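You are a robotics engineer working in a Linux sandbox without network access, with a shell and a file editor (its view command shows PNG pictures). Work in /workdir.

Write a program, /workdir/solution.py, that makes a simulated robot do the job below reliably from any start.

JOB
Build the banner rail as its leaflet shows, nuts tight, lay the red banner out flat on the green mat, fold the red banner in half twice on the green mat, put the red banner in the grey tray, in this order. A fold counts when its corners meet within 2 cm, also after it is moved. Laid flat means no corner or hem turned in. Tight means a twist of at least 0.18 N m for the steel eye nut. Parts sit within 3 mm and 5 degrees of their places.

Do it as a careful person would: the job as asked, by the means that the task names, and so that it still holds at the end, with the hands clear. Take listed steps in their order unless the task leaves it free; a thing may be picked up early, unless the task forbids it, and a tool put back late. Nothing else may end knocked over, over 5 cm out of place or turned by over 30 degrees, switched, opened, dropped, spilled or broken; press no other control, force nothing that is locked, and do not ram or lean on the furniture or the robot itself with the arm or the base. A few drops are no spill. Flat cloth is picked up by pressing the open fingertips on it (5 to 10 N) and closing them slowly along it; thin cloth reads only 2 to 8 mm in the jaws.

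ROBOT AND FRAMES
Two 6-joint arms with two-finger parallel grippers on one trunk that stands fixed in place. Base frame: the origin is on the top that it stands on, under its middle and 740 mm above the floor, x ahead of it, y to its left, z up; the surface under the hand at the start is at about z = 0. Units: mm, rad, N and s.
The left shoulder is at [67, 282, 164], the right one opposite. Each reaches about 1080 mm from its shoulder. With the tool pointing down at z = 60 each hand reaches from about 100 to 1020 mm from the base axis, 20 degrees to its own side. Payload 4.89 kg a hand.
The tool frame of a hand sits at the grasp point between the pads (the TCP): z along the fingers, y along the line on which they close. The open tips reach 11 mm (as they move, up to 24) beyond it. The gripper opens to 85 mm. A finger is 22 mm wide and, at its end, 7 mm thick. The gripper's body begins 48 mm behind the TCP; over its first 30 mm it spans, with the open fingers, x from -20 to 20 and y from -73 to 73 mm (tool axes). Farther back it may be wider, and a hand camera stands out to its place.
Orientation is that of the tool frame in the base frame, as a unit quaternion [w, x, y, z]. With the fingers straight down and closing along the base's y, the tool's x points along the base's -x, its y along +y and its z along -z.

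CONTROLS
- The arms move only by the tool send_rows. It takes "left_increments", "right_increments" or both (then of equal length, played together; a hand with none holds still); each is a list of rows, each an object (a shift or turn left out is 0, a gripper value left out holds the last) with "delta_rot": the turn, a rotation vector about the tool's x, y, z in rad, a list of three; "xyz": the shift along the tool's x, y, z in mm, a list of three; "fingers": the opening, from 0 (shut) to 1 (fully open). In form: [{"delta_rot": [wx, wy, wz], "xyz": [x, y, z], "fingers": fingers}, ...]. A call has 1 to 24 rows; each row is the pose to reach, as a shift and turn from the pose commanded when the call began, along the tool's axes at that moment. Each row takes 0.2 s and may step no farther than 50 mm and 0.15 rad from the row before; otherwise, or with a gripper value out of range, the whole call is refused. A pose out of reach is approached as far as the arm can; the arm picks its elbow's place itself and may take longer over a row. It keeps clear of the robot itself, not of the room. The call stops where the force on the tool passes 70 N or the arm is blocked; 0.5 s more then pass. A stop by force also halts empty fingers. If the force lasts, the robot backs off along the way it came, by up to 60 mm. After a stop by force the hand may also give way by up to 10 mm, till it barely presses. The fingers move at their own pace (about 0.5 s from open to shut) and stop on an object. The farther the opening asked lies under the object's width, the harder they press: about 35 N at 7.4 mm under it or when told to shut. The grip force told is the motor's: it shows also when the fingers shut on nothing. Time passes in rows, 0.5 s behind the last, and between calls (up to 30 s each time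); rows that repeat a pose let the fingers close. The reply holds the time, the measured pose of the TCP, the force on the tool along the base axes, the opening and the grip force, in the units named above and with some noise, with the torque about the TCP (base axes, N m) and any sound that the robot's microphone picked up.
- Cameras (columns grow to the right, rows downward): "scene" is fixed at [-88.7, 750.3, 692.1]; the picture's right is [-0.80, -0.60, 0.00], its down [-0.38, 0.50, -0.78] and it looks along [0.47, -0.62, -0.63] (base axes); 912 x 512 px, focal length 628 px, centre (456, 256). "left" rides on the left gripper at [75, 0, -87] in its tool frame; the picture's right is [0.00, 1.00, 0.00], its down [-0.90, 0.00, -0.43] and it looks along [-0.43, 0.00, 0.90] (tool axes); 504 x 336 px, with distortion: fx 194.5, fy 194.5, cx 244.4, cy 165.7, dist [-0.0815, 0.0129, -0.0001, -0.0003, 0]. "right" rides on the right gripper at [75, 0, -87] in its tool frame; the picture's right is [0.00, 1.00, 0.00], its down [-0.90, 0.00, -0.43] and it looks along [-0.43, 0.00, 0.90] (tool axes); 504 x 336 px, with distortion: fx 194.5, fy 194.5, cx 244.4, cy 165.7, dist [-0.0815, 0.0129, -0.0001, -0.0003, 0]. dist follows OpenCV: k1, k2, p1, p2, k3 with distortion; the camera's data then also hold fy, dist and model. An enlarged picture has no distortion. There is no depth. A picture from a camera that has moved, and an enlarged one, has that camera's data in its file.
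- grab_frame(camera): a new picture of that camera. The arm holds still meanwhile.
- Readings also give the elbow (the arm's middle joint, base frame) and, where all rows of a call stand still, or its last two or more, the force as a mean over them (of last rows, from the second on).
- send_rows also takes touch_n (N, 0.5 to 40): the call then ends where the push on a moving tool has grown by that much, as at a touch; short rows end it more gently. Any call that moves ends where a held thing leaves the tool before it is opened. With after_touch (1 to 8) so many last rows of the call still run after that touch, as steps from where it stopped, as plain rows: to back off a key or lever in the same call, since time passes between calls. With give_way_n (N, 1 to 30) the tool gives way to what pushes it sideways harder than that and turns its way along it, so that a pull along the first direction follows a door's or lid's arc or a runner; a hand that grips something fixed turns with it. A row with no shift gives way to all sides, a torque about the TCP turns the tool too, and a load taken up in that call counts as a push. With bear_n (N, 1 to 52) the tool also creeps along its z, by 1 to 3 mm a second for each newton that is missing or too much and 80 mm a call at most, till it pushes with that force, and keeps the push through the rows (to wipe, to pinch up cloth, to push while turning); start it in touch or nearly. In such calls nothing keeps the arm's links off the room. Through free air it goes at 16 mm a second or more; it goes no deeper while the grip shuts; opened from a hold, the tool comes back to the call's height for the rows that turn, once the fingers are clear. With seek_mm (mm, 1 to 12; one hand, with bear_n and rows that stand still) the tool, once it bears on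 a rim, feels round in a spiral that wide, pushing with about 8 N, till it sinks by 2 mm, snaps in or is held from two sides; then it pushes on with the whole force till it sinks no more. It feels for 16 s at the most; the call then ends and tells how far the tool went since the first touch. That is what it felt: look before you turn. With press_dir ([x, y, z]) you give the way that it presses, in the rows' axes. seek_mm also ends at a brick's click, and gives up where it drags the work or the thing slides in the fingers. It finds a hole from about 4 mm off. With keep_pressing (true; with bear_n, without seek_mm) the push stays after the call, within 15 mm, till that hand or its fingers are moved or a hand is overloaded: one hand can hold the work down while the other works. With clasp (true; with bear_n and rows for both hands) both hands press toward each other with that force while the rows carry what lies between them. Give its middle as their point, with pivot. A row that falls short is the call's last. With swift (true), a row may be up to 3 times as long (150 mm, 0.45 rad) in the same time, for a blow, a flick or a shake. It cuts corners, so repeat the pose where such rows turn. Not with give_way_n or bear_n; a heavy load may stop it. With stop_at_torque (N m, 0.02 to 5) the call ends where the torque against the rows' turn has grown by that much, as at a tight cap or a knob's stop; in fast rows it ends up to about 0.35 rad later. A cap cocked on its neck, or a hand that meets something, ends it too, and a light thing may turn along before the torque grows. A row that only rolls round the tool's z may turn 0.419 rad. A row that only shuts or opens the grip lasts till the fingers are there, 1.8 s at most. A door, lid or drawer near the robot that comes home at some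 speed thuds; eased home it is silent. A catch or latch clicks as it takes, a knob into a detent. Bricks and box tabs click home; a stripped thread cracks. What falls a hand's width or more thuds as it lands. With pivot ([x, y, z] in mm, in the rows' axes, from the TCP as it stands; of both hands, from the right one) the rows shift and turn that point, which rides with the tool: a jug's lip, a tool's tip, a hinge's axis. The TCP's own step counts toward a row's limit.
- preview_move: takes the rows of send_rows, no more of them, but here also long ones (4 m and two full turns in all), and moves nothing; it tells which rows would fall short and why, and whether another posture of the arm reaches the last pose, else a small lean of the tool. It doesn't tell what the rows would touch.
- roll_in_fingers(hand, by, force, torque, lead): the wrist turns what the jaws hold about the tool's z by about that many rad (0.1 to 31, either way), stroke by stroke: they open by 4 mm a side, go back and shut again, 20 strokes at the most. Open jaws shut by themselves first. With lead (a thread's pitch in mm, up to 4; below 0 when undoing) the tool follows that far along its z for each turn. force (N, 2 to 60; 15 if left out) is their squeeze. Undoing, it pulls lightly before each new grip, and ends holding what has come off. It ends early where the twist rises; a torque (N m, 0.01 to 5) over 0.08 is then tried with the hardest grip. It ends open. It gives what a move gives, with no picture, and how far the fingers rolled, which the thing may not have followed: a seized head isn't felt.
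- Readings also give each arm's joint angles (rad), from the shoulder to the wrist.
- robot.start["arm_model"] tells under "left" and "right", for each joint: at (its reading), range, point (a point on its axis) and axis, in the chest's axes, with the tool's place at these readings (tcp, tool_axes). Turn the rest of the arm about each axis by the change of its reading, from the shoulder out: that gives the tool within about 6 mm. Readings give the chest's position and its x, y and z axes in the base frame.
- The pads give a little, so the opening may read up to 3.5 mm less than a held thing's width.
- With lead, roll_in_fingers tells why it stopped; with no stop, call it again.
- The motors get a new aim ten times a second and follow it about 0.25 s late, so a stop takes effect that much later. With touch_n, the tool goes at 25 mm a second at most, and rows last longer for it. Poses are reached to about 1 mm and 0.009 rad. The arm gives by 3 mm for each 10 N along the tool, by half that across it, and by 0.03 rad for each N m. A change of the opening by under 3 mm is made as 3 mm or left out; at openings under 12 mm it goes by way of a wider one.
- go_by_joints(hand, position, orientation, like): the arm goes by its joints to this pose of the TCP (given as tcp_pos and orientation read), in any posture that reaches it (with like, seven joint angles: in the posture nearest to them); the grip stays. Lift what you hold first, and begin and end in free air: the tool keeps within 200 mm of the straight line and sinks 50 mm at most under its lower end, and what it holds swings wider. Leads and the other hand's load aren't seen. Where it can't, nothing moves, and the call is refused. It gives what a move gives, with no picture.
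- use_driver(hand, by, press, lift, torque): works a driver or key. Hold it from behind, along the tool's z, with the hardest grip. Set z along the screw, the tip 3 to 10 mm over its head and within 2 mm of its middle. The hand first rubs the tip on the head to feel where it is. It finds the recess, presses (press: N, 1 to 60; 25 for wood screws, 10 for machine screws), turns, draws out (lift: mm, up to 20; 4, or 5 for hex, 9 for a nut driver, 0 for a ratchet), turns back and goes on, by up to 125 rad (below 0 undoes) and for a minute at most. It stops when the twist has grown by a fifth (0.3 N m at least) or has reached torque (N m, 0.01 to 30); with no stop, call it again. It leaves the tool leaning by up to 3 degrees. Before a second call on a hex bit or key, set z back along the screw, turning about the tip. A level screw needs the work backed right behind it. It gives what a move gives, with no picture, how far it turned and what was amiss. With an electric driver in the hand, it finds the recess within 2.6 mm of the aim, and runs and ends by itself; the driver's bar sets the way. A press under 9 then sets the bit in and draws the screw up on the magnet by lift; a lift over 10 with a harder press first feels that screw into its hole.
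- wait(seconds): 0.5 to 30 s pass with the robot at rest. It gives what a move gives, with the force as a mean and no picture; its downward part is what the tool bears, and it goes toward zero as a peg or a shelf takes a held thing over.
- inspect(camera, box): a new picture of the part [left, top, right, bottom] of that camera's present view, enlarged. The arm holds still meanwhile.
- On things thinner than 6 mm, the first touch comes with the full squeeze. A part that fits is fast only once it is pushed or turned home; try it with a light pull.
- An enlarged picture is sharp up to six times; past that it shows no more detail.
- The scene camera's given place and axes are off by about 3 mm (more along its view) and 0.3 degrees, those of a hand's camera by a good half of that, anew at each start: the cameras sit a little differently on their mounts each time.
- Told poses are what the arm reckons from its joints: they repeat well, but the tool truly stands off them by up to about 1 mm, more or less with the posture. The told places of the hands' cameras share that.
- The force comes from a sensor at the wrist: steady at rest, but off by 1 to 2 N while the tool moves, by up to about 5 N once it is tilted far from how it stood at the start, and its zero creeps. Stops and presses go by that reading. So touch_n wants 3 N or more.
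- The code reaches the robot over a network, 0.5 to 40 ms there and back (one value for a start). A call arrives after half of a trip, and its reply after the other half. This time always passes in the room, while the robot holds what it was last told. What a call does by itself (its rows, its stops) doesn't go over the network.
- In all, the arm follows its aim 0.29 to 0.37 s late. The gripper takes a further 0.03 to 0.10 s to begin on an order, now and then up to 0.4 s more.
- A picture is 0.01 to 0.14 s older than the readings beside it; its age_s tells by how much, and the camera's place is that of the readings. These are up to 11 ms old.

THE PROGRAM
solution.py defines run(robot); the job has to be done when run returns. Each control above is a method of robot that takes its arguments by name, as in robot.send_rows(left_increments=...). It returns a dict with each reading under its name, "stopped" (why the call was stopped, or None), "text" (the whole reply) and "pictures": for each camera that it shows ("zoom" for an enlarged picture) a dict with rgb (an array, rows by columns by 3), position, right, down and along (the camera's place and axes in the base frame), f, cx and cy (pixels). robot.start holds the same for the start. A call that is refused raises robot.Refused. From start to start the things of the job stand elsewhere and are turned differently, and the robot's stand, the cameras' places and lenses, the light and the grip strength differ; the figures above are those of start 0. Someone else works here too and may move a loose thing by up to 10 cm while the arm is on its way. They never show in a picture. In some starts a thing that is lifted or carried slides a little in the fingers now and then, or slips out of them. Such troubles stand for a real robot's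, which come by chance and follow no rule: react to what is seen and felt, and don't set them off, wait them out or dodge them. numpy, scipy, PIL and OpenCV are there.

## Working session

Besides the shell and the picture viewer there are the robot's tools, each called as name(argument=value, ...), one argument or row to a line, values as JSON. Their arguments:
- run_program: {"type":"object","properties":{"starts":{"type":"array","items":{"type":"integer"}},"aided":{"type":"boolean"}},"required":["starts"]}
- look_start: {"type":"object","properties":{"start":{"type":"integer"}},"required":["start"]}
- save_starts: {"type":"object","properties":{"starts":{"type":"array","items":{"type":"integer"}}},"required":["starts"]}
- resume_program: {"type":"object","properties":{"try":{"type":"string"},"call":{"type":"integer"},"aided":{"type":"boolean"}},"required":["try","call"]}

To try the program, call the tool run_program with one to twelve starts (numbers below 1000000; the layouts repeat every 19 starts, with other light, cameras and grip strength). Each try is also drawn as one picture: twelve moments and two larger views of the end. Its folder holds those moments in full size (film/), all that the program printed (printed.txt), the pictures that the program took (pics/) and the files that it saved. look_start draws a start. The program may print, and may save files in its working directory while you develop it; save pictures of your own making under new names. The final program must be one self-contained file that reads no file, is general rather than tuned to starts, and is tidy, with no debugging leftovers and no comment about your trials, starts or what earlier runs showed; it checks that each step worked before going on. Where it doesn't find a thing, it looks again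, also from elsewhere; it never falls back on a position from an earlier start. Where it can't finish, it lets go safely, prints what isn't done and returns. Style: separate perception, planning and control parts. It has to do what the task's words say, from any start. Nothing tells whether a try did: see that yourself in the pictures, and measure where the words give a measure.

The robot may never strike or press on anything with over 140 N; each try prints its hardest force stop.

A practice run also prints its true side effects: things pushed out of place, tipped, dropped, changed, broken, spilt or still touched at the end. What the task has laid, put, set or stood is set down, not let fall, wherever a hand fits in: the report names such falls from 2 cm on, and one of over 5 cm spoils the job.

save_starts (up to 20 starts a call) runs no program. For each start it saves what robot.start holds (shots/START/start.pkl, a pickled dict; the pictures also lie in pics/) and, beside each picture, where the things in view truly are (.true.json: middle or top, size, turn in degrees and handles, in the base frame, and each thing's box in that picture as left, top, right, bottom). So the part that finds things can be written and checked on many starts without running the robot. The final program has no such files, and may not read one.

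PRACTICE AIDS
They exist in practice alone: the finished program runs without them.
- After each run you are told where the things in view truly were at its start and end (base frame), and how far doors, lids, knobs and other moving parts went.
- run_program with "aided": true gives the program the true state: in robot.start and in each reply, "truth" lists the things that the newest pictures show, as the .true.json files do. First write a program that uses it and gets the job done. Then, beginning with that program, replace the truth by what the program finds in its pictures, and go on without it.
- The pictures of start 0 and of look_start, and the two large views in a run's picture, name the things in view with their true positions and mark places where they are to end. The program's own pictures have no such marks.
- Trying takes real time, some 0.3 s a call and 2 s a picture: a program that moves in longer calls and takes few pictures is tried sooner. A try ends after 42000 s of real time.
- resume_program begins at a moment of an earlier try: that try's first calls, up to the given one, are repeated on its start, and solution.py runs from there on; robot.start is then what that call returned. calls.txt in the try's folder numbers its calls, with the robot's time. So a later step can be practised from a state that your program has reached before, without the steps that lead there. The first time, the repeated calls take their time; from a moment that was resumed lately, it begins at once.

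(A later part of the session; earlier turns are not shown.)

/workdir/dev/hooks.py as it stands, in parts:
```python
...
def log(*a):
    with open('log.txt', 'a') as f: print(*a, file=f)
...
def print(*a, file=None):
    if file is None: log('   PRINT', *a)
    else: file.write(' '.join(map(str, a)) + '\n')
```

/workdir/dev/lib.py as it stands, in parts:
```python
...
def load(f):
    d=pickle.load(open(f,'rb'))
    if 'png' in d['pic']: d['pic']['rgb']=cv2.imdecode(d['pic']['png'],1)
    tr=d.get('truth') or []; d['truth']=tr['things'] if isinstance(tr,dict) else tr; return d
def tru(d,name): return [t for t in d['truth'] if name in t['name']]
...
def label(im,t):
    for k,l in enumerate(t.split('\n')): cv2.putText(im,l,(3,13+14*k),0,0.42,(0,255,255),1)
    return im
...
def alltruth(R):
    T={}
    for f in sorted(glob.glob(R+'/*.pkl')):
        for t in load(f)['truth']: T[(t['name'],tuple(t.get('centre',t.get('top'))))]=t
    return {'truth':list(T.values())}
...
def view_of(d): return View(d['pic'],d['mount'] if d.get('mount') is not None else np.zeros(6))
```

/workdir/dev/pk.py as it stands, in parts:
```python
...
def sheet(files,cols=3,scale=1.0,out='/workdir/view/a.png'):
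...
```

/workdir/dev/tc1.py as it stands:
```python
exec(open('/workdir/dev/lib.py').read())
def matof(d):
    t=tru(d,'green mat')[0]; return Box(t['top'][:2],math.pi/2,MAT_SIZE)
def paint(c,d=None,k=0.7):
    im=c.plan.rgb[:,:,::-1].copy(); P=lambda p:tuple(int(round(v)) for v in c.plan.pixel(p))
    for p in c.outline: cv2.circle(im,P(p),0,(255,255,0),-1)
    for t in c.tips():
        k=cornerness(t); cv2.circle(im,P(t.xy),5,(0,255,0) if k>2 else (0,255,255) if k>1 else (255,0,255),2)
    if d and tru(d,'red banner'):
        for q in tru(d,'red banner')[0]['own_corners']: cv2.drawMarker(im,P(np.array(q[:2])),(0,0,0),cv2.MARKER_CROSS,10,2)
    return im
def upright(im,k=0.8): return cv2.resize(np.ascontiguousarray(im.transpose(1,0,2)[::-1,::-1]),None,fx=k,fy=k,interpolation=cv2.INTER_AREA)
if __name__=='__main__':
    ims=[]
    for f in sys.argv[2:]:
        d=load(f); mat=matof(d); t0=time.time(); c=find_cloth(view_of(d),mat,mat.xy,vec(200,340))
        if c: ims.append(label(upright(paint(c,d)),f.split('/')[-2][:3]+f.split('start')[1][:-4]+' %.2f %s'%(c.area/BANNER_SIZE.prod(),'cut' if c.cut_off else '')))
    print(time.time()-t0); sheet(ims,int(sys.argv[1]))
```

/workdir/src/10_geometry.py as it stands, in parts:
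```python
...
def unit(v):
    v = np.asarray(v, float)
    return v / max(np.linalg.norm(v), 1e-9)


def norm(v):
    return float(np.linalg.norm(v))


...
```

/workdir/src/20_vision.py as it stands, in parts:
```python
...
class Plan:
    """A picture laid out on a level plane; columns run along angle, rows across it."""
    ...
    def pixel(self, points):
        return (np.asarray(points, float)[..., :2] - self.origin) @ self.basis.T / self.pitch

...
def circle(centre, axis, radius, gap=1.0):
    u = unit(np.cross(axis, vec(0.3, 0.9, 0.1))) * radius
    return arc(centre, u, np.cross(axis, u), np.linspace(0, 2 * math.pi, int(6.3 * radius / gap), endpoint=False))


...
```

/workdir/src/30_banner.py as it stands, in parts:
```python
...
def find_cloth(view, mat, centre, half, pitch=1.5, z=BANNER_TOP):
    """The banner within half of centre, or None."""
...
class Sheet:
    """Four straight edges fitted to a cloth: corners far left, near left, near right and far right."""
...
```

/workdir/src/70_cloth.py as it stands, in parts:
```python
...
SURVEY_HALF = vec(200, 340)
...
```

View /workdir/view/a.png

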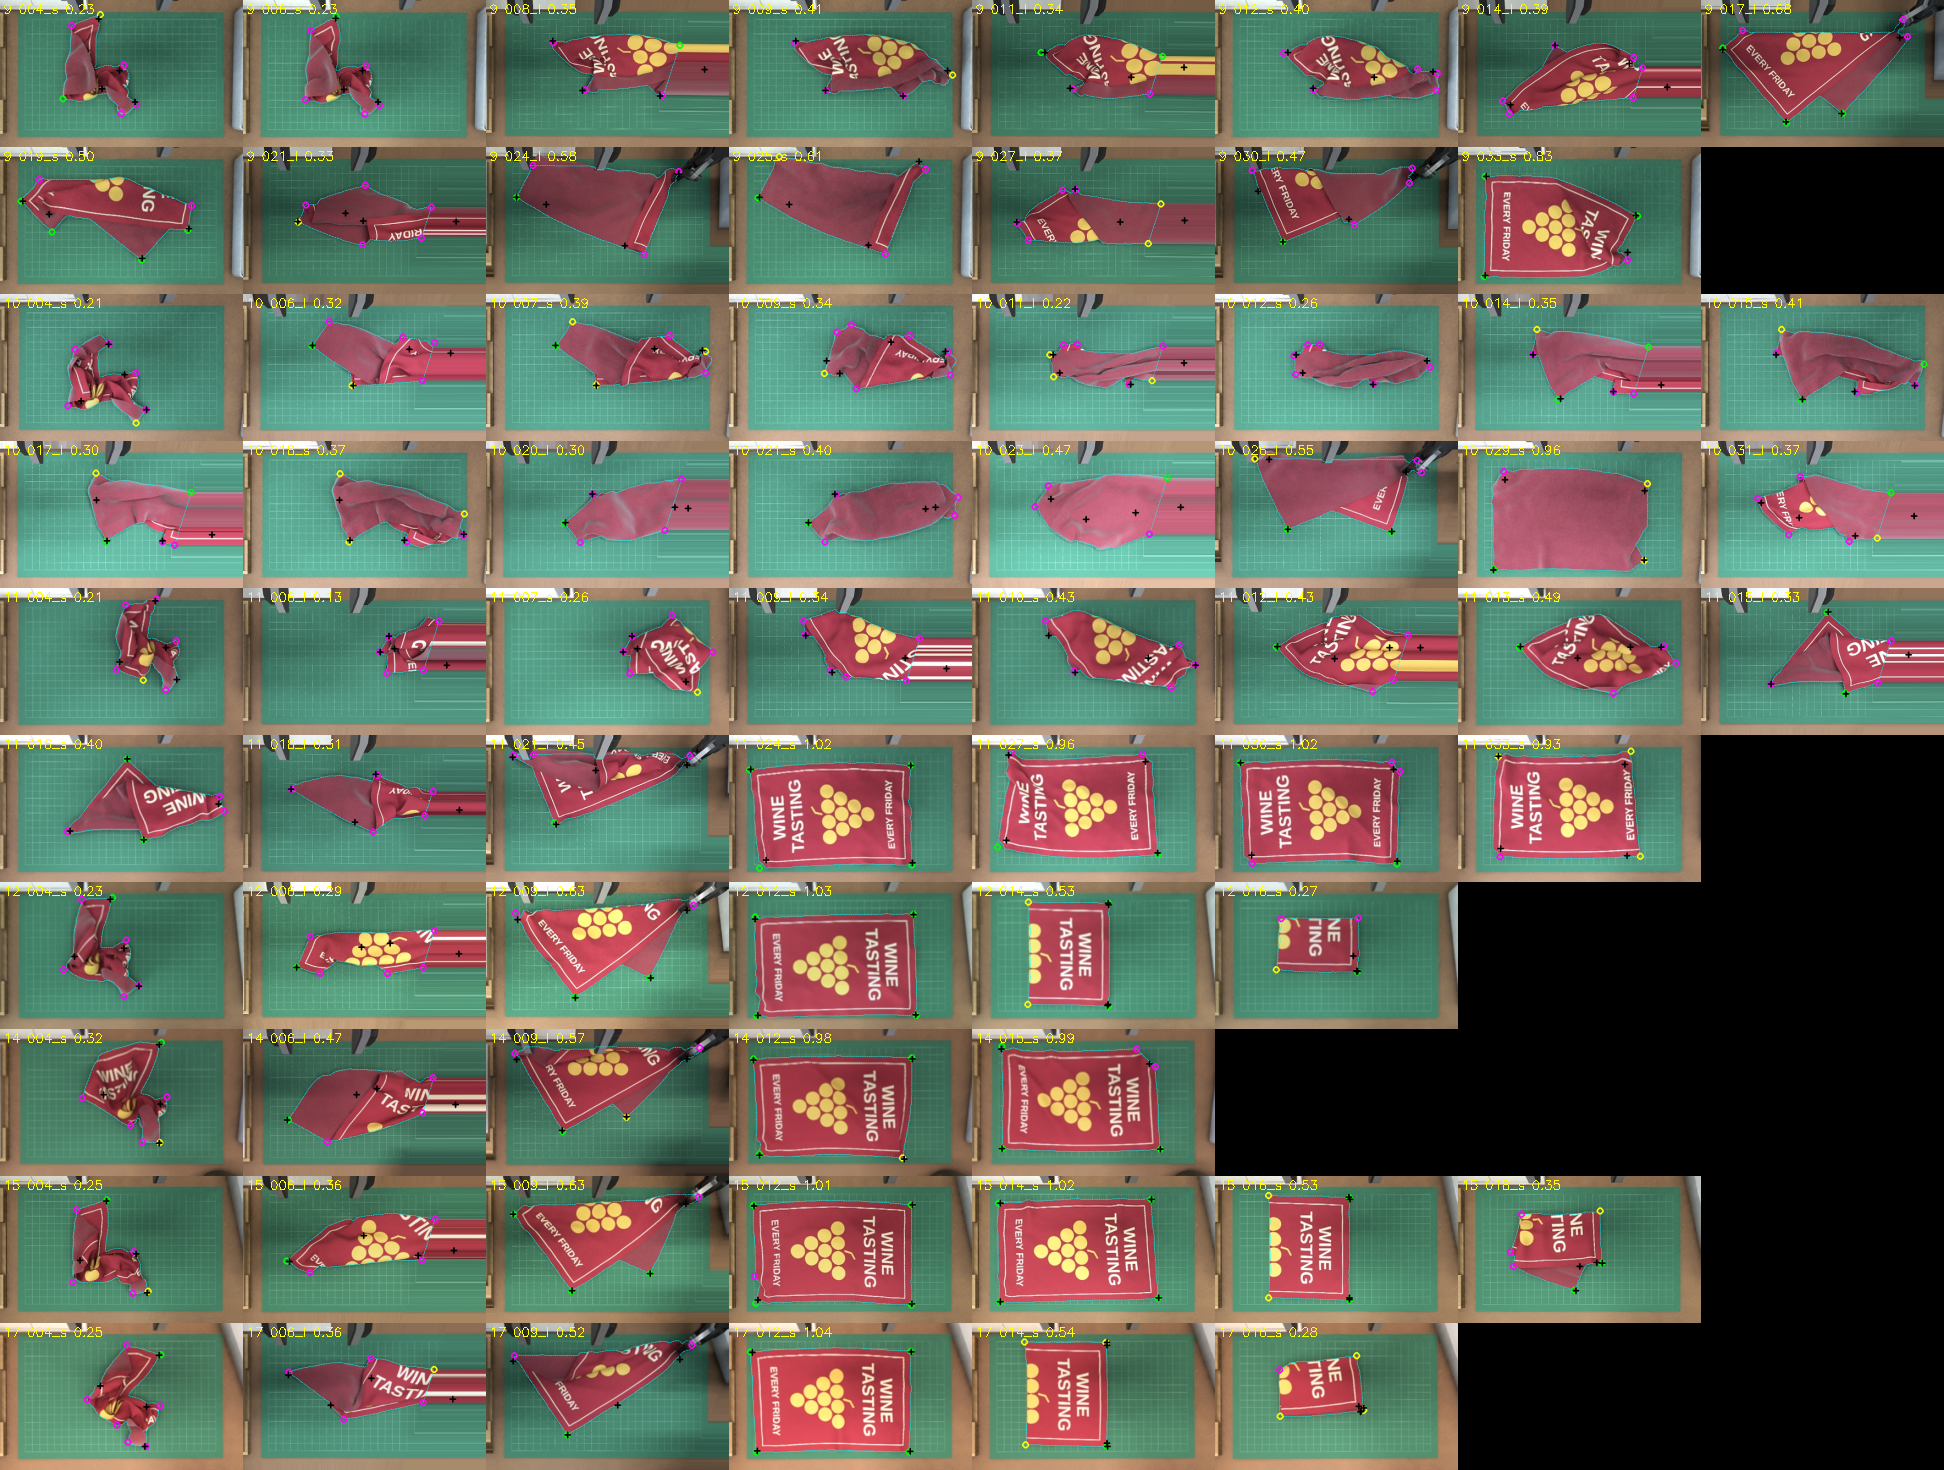

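```bash
cd /workdir; cat > dev/cu.py <<'E'
"""cu.py RUN start:pic ... : close-ups of the four corners"""
exec(open('/workdir/dev/tc1.py').read().split("if __name__")[0])
ims=[]
for a in sys.argv[2:]:
    s,n=a.split(':'); R='/workdir/runs/%s_start%s'%(sys.argv[1],s); mat=matof(alltruth(R)); d=load(glob.glob(R+'/%03d_*.pkl'%int(n))[0])
    c=find_cloth(view_of(d),mat,mat.xy,SURVEY_HALF); sh=Sheet(c,mat); T=np.array(tru(d,'red banner')[0]['own_corners'])
    for k,q in enumerate(sh.corners):
        p=Plan(view_of(d),q+unit(c.centre-q)*30,55,4.5,0.6); im=p.rgb[:,:,::-1].copy(); P=lambda q:tuple(int(round(v)) for v in p.pixel(q))
        cv2.circle(im,P(q),2,(0,255,255),-1)
        for t in T: cv2.drawMarker(im,P(t[:2]),(0,0,0),cv2.MARKER_CROSS,10,1)
        t=T[np.linalg.norm(T[:,:2]-q,axis=1).argmin()]
        ims.append(label(upright(im,1),'%s %s g%.0f e%.0f z%.0f'%(a,['FL','NL','NR','FR'][k],sh.gaps[k],norm(t[:2]-q),t[2])))
sheet(ims,8)
E
python dev/cu.py 023 10:29 11:24 11:27 11:30 11:33 12:12 14:12 14:15 15:12 15:14 17:12 9:33; sed -n '/^39 /,/^44 /p' runs/023_start13/log.txt | cut -c1-260; sed -n '/^67 /,/^71 /p' runs/023_start9/log.txt | cut -c1-260
```

```text
39 58.4 carry<lay  l(182.8,37.0,34.1) F(0.3,0.7,-0.3) T0.02 j0.93 w2.8 r(195.1,-258.1,36.6) F(0.0,0.2,0.1) T0.03 j0.10 w2.8 
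   C laid (431,119,4) (174,55,4) (171,-273,9) (428,-299,4) open 0.89 top 32.0
40 60.9 press_and_stroke<unpinch bear_n=5 l(182.8,79.5,26.8) F(-0.2,-0.7,2.2) T-0.01 j0.85 w46.8 r(190.3,-301.1,28.9) F(-0.2,1.5,3.0) T0.03 j-0.06 w45.9 
41 61.8 unpinch<lay_by_hem  l(182.3,80.0,46.3) F(0.2,0.6,-0.4) T-0.01 j0.85 w46.5 r(190.1,-301.2,33.7) F(0.1,0.8,-1.4) T0.03 j-0.06 w45.6 
42 62.7 survey<spread  l(182.0,80.3,92.6) F(-0.2,0.1,-0.5) T-0.02 j0.85 w46.5 r(190.2,-301.0,35.5) F(-0.8,0.6,-1.6) T0.04 j-0.06 w45.6 
   PRINT trying again: the left hand did not get where it was sent
43 63.6 recover<spread  l(182.3,80.1,93.4) F(-0.2,0.2,-0.7) T0.00 j0.85 w46.5 r(190.1,-300.8,35.5) F(-0.5,0.8,-1.5) T0.06 j-0.06 w45.6 
44 64.5 survey<spread  l(182.3,80.0,133.6) F(-0.2,0.5,-0.2) T-0.01 j0.85 w46.5 r(190.1,-300.9,35.5) F(-0.5,0.7,-1.6) T0.04 j-0.06 w45.6 
67 102.5 pinch<take_next_corner  l(269.5,-28.6,30.9) F(0.2,0.1,-0.1) T0.03 j1.54 w45.6 
68 105.1 press_and_stroke<pinch bear_n=7 l(284.2,-46.5,28.7) F(-1.0,2.6,8.0) T0.02 j1.55 w2.8 
69 106.3 pinch<take_next_corner  l(283.8,-46.2,54.7) F(-0.5,0.4,-0.5) T-0.04 j1.55 w2.8 
   C pinched True (427,169,13) (273,-43,14) (469,-311,25) (263,-152,4) open 0.62 top 46.0
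   = NXT0
70 107.7 carry<lay  l(387.0,14.6,182.3) F(0.1,-0.3,-0.2) T-0.01 j1.02 w2.8 r(505.8,-264.5,181.8) F(0.7,0.3,-0.6) T-0.03 j-0.22 w0.0 STOP the held thing left the tool; the commanded p
   PRINT trying again: the left hand did not get where it was sent
71 109.9 recover<spread  l(398.9,90.3,45.7) F(-0.2,0.2,-0.1) T0.02 j0.88 w2.8 
```

View /workdir/view/a.png

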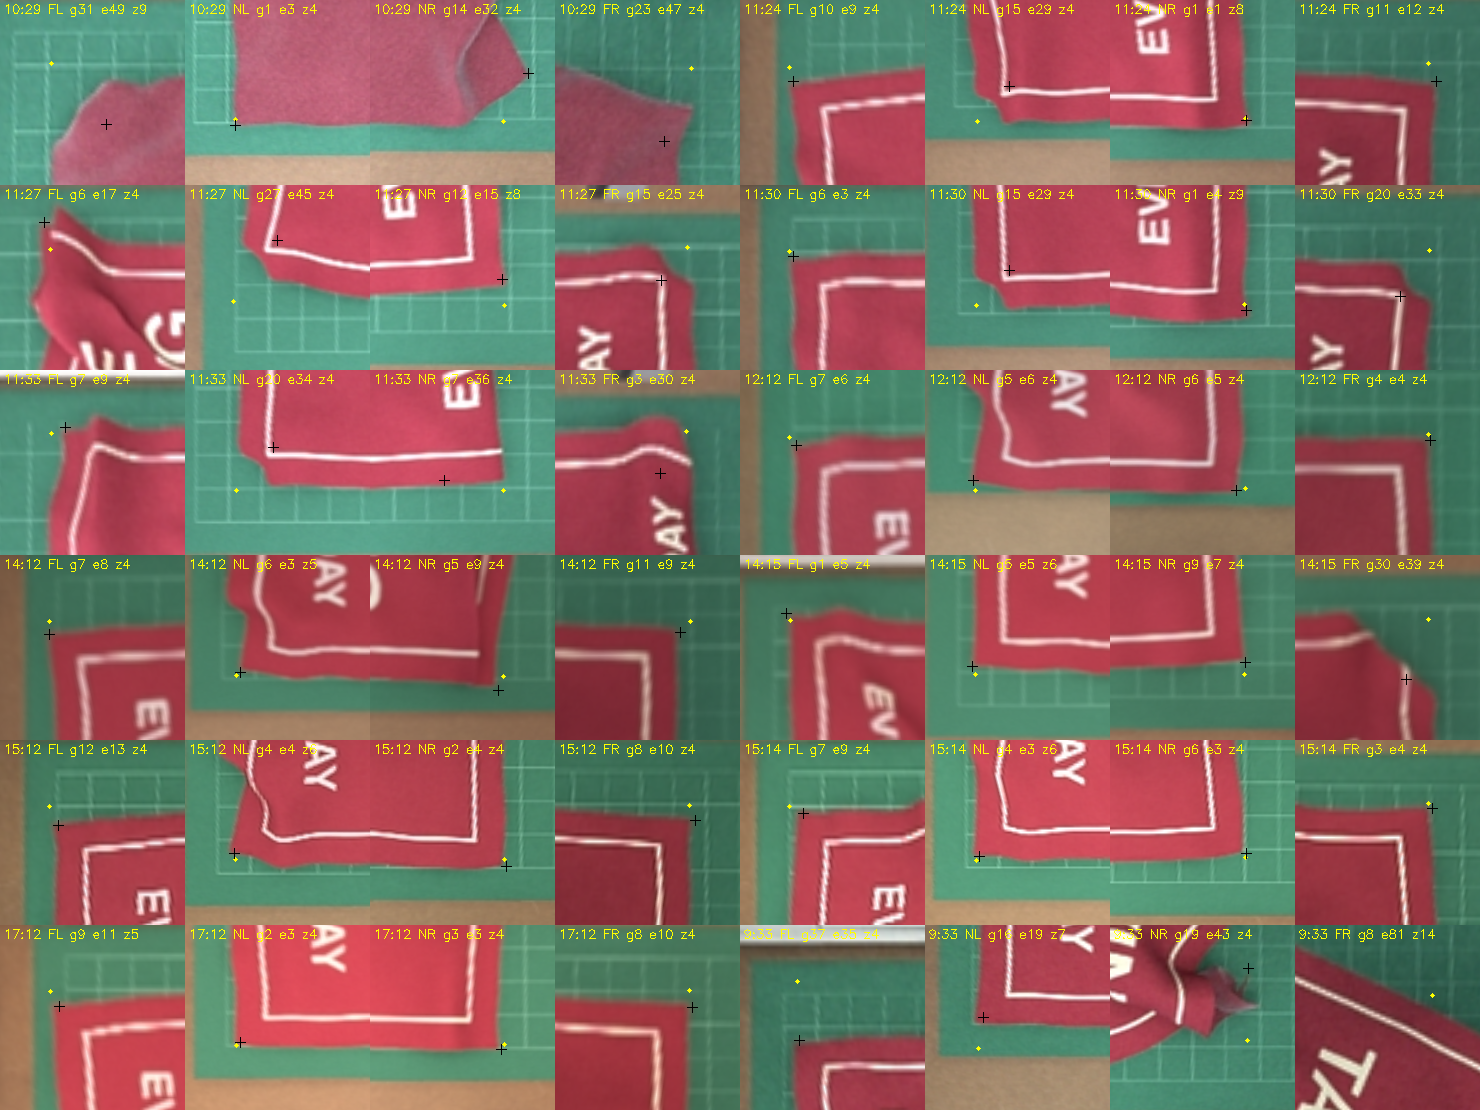

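```bash
cd /workdir; cat > dev/an6.py <<'E'
import sys,glob,re,numpy as np
V=lambda s:[np.array([float(x) for x in m.split(',')]) for m in re.findall(r'\(([-\d.,]+)\)',s)]
for R in sorted(glob.glob('/workdir/runs/%s_start*'%sys.argv[1]),key=lambda r:int(r.split('start')[1])):
    L=open(R+'/log.txt').read().splitlines(); P={}; rec={}; n=0
    for l in L:
        m=re.match(r'(\d+) [\d.]+ ',l)
        if m:
            n=m.group(1)
            for h,p in re.findall(r' ([lr])\(([-\d.,]+)\)',l): P[h]=np.array([float(x) for x in p.split(',')])
        if l.startswith('   C '):
            tag=l.split()[1]; C=np.array(V(l)[:4])
            if tag in('pinched','taut','laid'): rec[tag]=(C,dict(P))
            if tag=='survey' and 'laid' in rec and 'taut' in rec and float(l.split('open')[1].split()[0])>0.85:
                Ct,Pt=rec['taut']; way=np.sign(rec['laid'][1]['r'][0]-Pt['r'][0]); ks=[np.linalg.norm(Ct-(Pt[h]-(0,0,24)),axis=1).argmin() for h in 'lr']
                for h,k in zip('lr',ks):
                    sg=np.array([way,1 if h=='l' else -1,1]); o=lambda t:((rec[t][0][k]-rec[t][1][h]+(0,0,24))*sg).round().astype(int)
                    print(R.split('start')[1],n,h,'corner',k,'way %+d'%way,'pinched',o('pinched'),'taut',o('taut'),'laid',o('laid'),'end',((C[k]-rec['laid'][1][h])*sg)[:2].round().astype(int),'z',C[k][2],'hem %.0f'%np.linalg.norm(C[ks[0]]-C[ks[1]]))
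                rec={}
E
echo "fwd out up"; python dev/an6.py 023; python dev/an6.py 022 | grep -E "^(2|5|7|10) "
```

```text
fwd out up
10 113 l corner 2 way -1 pinched [ 12   1 -19] taut [ 10  15 -12] laid [10 16 -6] end [10 56] z 4.0 hem 412
10 113 r corner 1 way -1 pinched [ 2  8 -8] taut [ -3  17 -26] laid [ 3 34 -8] end [-13  77] z 4.0 hem 412
11 93 l corner 3 way -1 pinched [ 12  -7 -20] taut [ 14  -5 -19] laid [-4  2 -6] end [-3 40] z 4.0 hem 398
11 93 r corner 0 way -1 pinched [-3 21 -5] taut [ 13  15 -10] laid [19 18  1] end [11 60] z 8.0 hem 398
11 106 l corner 2 way +1 pinched [ 19  11 -16] taut [  4  10 -20] laid [ 8 19 -6] end [ 9 48] z 4.0 hem 374
11 106 r corner 1 way +1 pinched [  8   2 -20] taut [  4  -7 -18] laid [-10   1  -6] end [-10  40] z 4.0 hem 374
11 120 l corner 3 way -1 pinched [  2   0 -18] taut [ -4  -9 -13] laid [-13   1  -5] end [-15  42] z 4.0 hem 398
11 120 r corner 0 way -1 pinched [  8  12 -15] taut [ 5 17 -8] laid [12 16 -4] end [ 7 58] z 9.0 hem 398
11 133 l corner 2 way +1 pinched [  8   8 -17] taut [  8   9 -16] laid [10 15 -6] end [ 5 54] z 4.0 hem 346
11 133 r corner 1 way +1 pinched [ 12  37 -26] taut [  2 -21 -41] laid [-23  -3  -6] end [-17  38] z 4.0 hem 346
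12 43 l corner 1 way -1 pinched [  7  26 -22] taut [ -7   8 -32] laid [-11  35  -5] end [23 65] z 4.0 hem 430
12 43 r corner 2 way -1 pinched [-4 17 -6] taut [  8   9 -16] laid [20 14 -7] end [30 69] z 4.0 hem 430
14 43 l corner 1 way -1 pinched [  2  28 -24] taut [-10   6 -36] laid [-21  29   8] end [ 3 56] z 5.0 hem 395
14 43 r corner 2 way -1 pinched [ 1 18 -6] taut [ 10  12 -13] laid [29 14 -1] end [28 37] z 4.0 hem 395
14 57 l corner 0 way +1 pinched [  7   9 -15] taut [  8   5 -17] laid [ 9 15 -7] end [ 6 64] z 4.0 hem 405
14 57 r corner 3 way +1 pinched [-27  10 -24] taut [-18  22 -12] laid [-32  24  -6] end [-34  49] z 4.0 hem 405
15 44 l corner 1 way -1 pinched [ 10   1 -18] taut [  7   2 -20] laid [ 6 17 -5] end [-1 62] z 6.0 hem 420
15 44 r corner 2 way -1 pinched [-4 17 -6] taut [  9   7 -16] laid [17 13 -9] end [15 65] z 4.0 hem 420
17 43 l corner 1 way -1 pinched [ 11  -2 -20] taut [ 10   0 -19] laid [10 18 -6] end [ 8 64] z 4.0 hem 417
17 43 r corner 2 way -1 pinched [20  1 -6] taut [ 13   2 -17] laid [21 12 -8] end [16 60] z 4.0 hem 417
2 43 l corner 0 way -1 pinched [ 15  42 -25] taut [ 17   2 -53] laid [13 44 -7] end [25 24] z 4.0 hem 400
2 43 r corner 3 way -1 pinched [ 12   4 -18] taut [ 12   0 -19] laid [15 16 -7] end [18 38] z 4.0 hem 400
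5 119 l corner 1 way -1 pinched [  3  -4 -18] taut [  2  -6 -17] laid [-8  1 -5] end [-8 32] z 4.0 hem 341
5 119 r corner 2 way -1 pinched [-26  -5 -27] taut [-11   7 -46] laid [-37 -11  -8] end [-31   8] z 4.0 hem 341
7 115 l corner 0 way -1 pinched [  9  11 -14] taut [ 10  11 -14] laid [10 16 -7] end [ 6 48] z 4.0 hem 428
7 115 r corner 3 way -1 pinched [  8   6 -19] taut [  8   3 -19] laid [12 16 -7] end [11 47] z 4.0 hem 428
10 56 l corner 0 way -1 pinched [ 20   4 -21] taut [  4   4 -25] laid [ -4 -10  -7] end [ -1 -17] z 4.0 hem 353
10 56 r corner 3 way -1 pinched [-6  0 -5] taut [-9  0 -5] laid [-4  1 -6] end [-3 30] z 4.0 hem 353
```

```bash
cd /workdir && ls && wc -l src/*.py dev/*.py
```

```text
dev
pics
runs
shots
solution.py
src
start0
view
   121 src/10_geometry.py
   233 src/20_vision.py
    98 src/22_shapes.py
   141 src/24_find.py
   141 src/30_banner.py
   119 src/40_grasps.py
   118 src/45_pinches.py
   132 src/50_arms.py
    93 src/52_eyes.py
   419 src/60_rail.py
   343 src/70_cloth.py
    23 dev/an1.py
    16 dev/an2.py
    14 dev/an3.py
    10 dev/an4.py
    19 dev/an5.py
    18 dev/an6.py
    53 dev/base0.py
    12 dev/c1.py
    20 dev/c2.py
    30 dev/c3.py
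    15 dev/c4.py
    15 dev/c5.py
    56 dev/cl.py
    13 dev/cu.py
    35 dev/devlib.py
    34 dev/e2.py
   118 dev/e3.py
    26 dev/e4.py
    50 dev/e5.py
    76 dev/e6.py
    14 dev/e7.py
    17 dev/e8.py
    34 dev/e9.py
    65 dev/f1.py
    73 dev/hooks.py
    31 dev/lib.py
    64 dev/mock.py
    17 dev/pk.py
     9 dev/r1.py
    15 dev/r2.py
    15 dev/sc.py
    15 dev/sheet.py
    13 dev/st.py
    12 dev/sv.py
    12 dev/sv2.py
    18 dev/t1.py
    22 dev/t2.py
    11 dev/t3.py
    10 dev/t4.py
    14 dev/t5.py
     6 dev/t6.py
    20 dev/t7.py
    13 dev/t8.py
    30 dev/t9.py
    18 dev/tc1.py
    11 dev/tr.py
  3190 total
```

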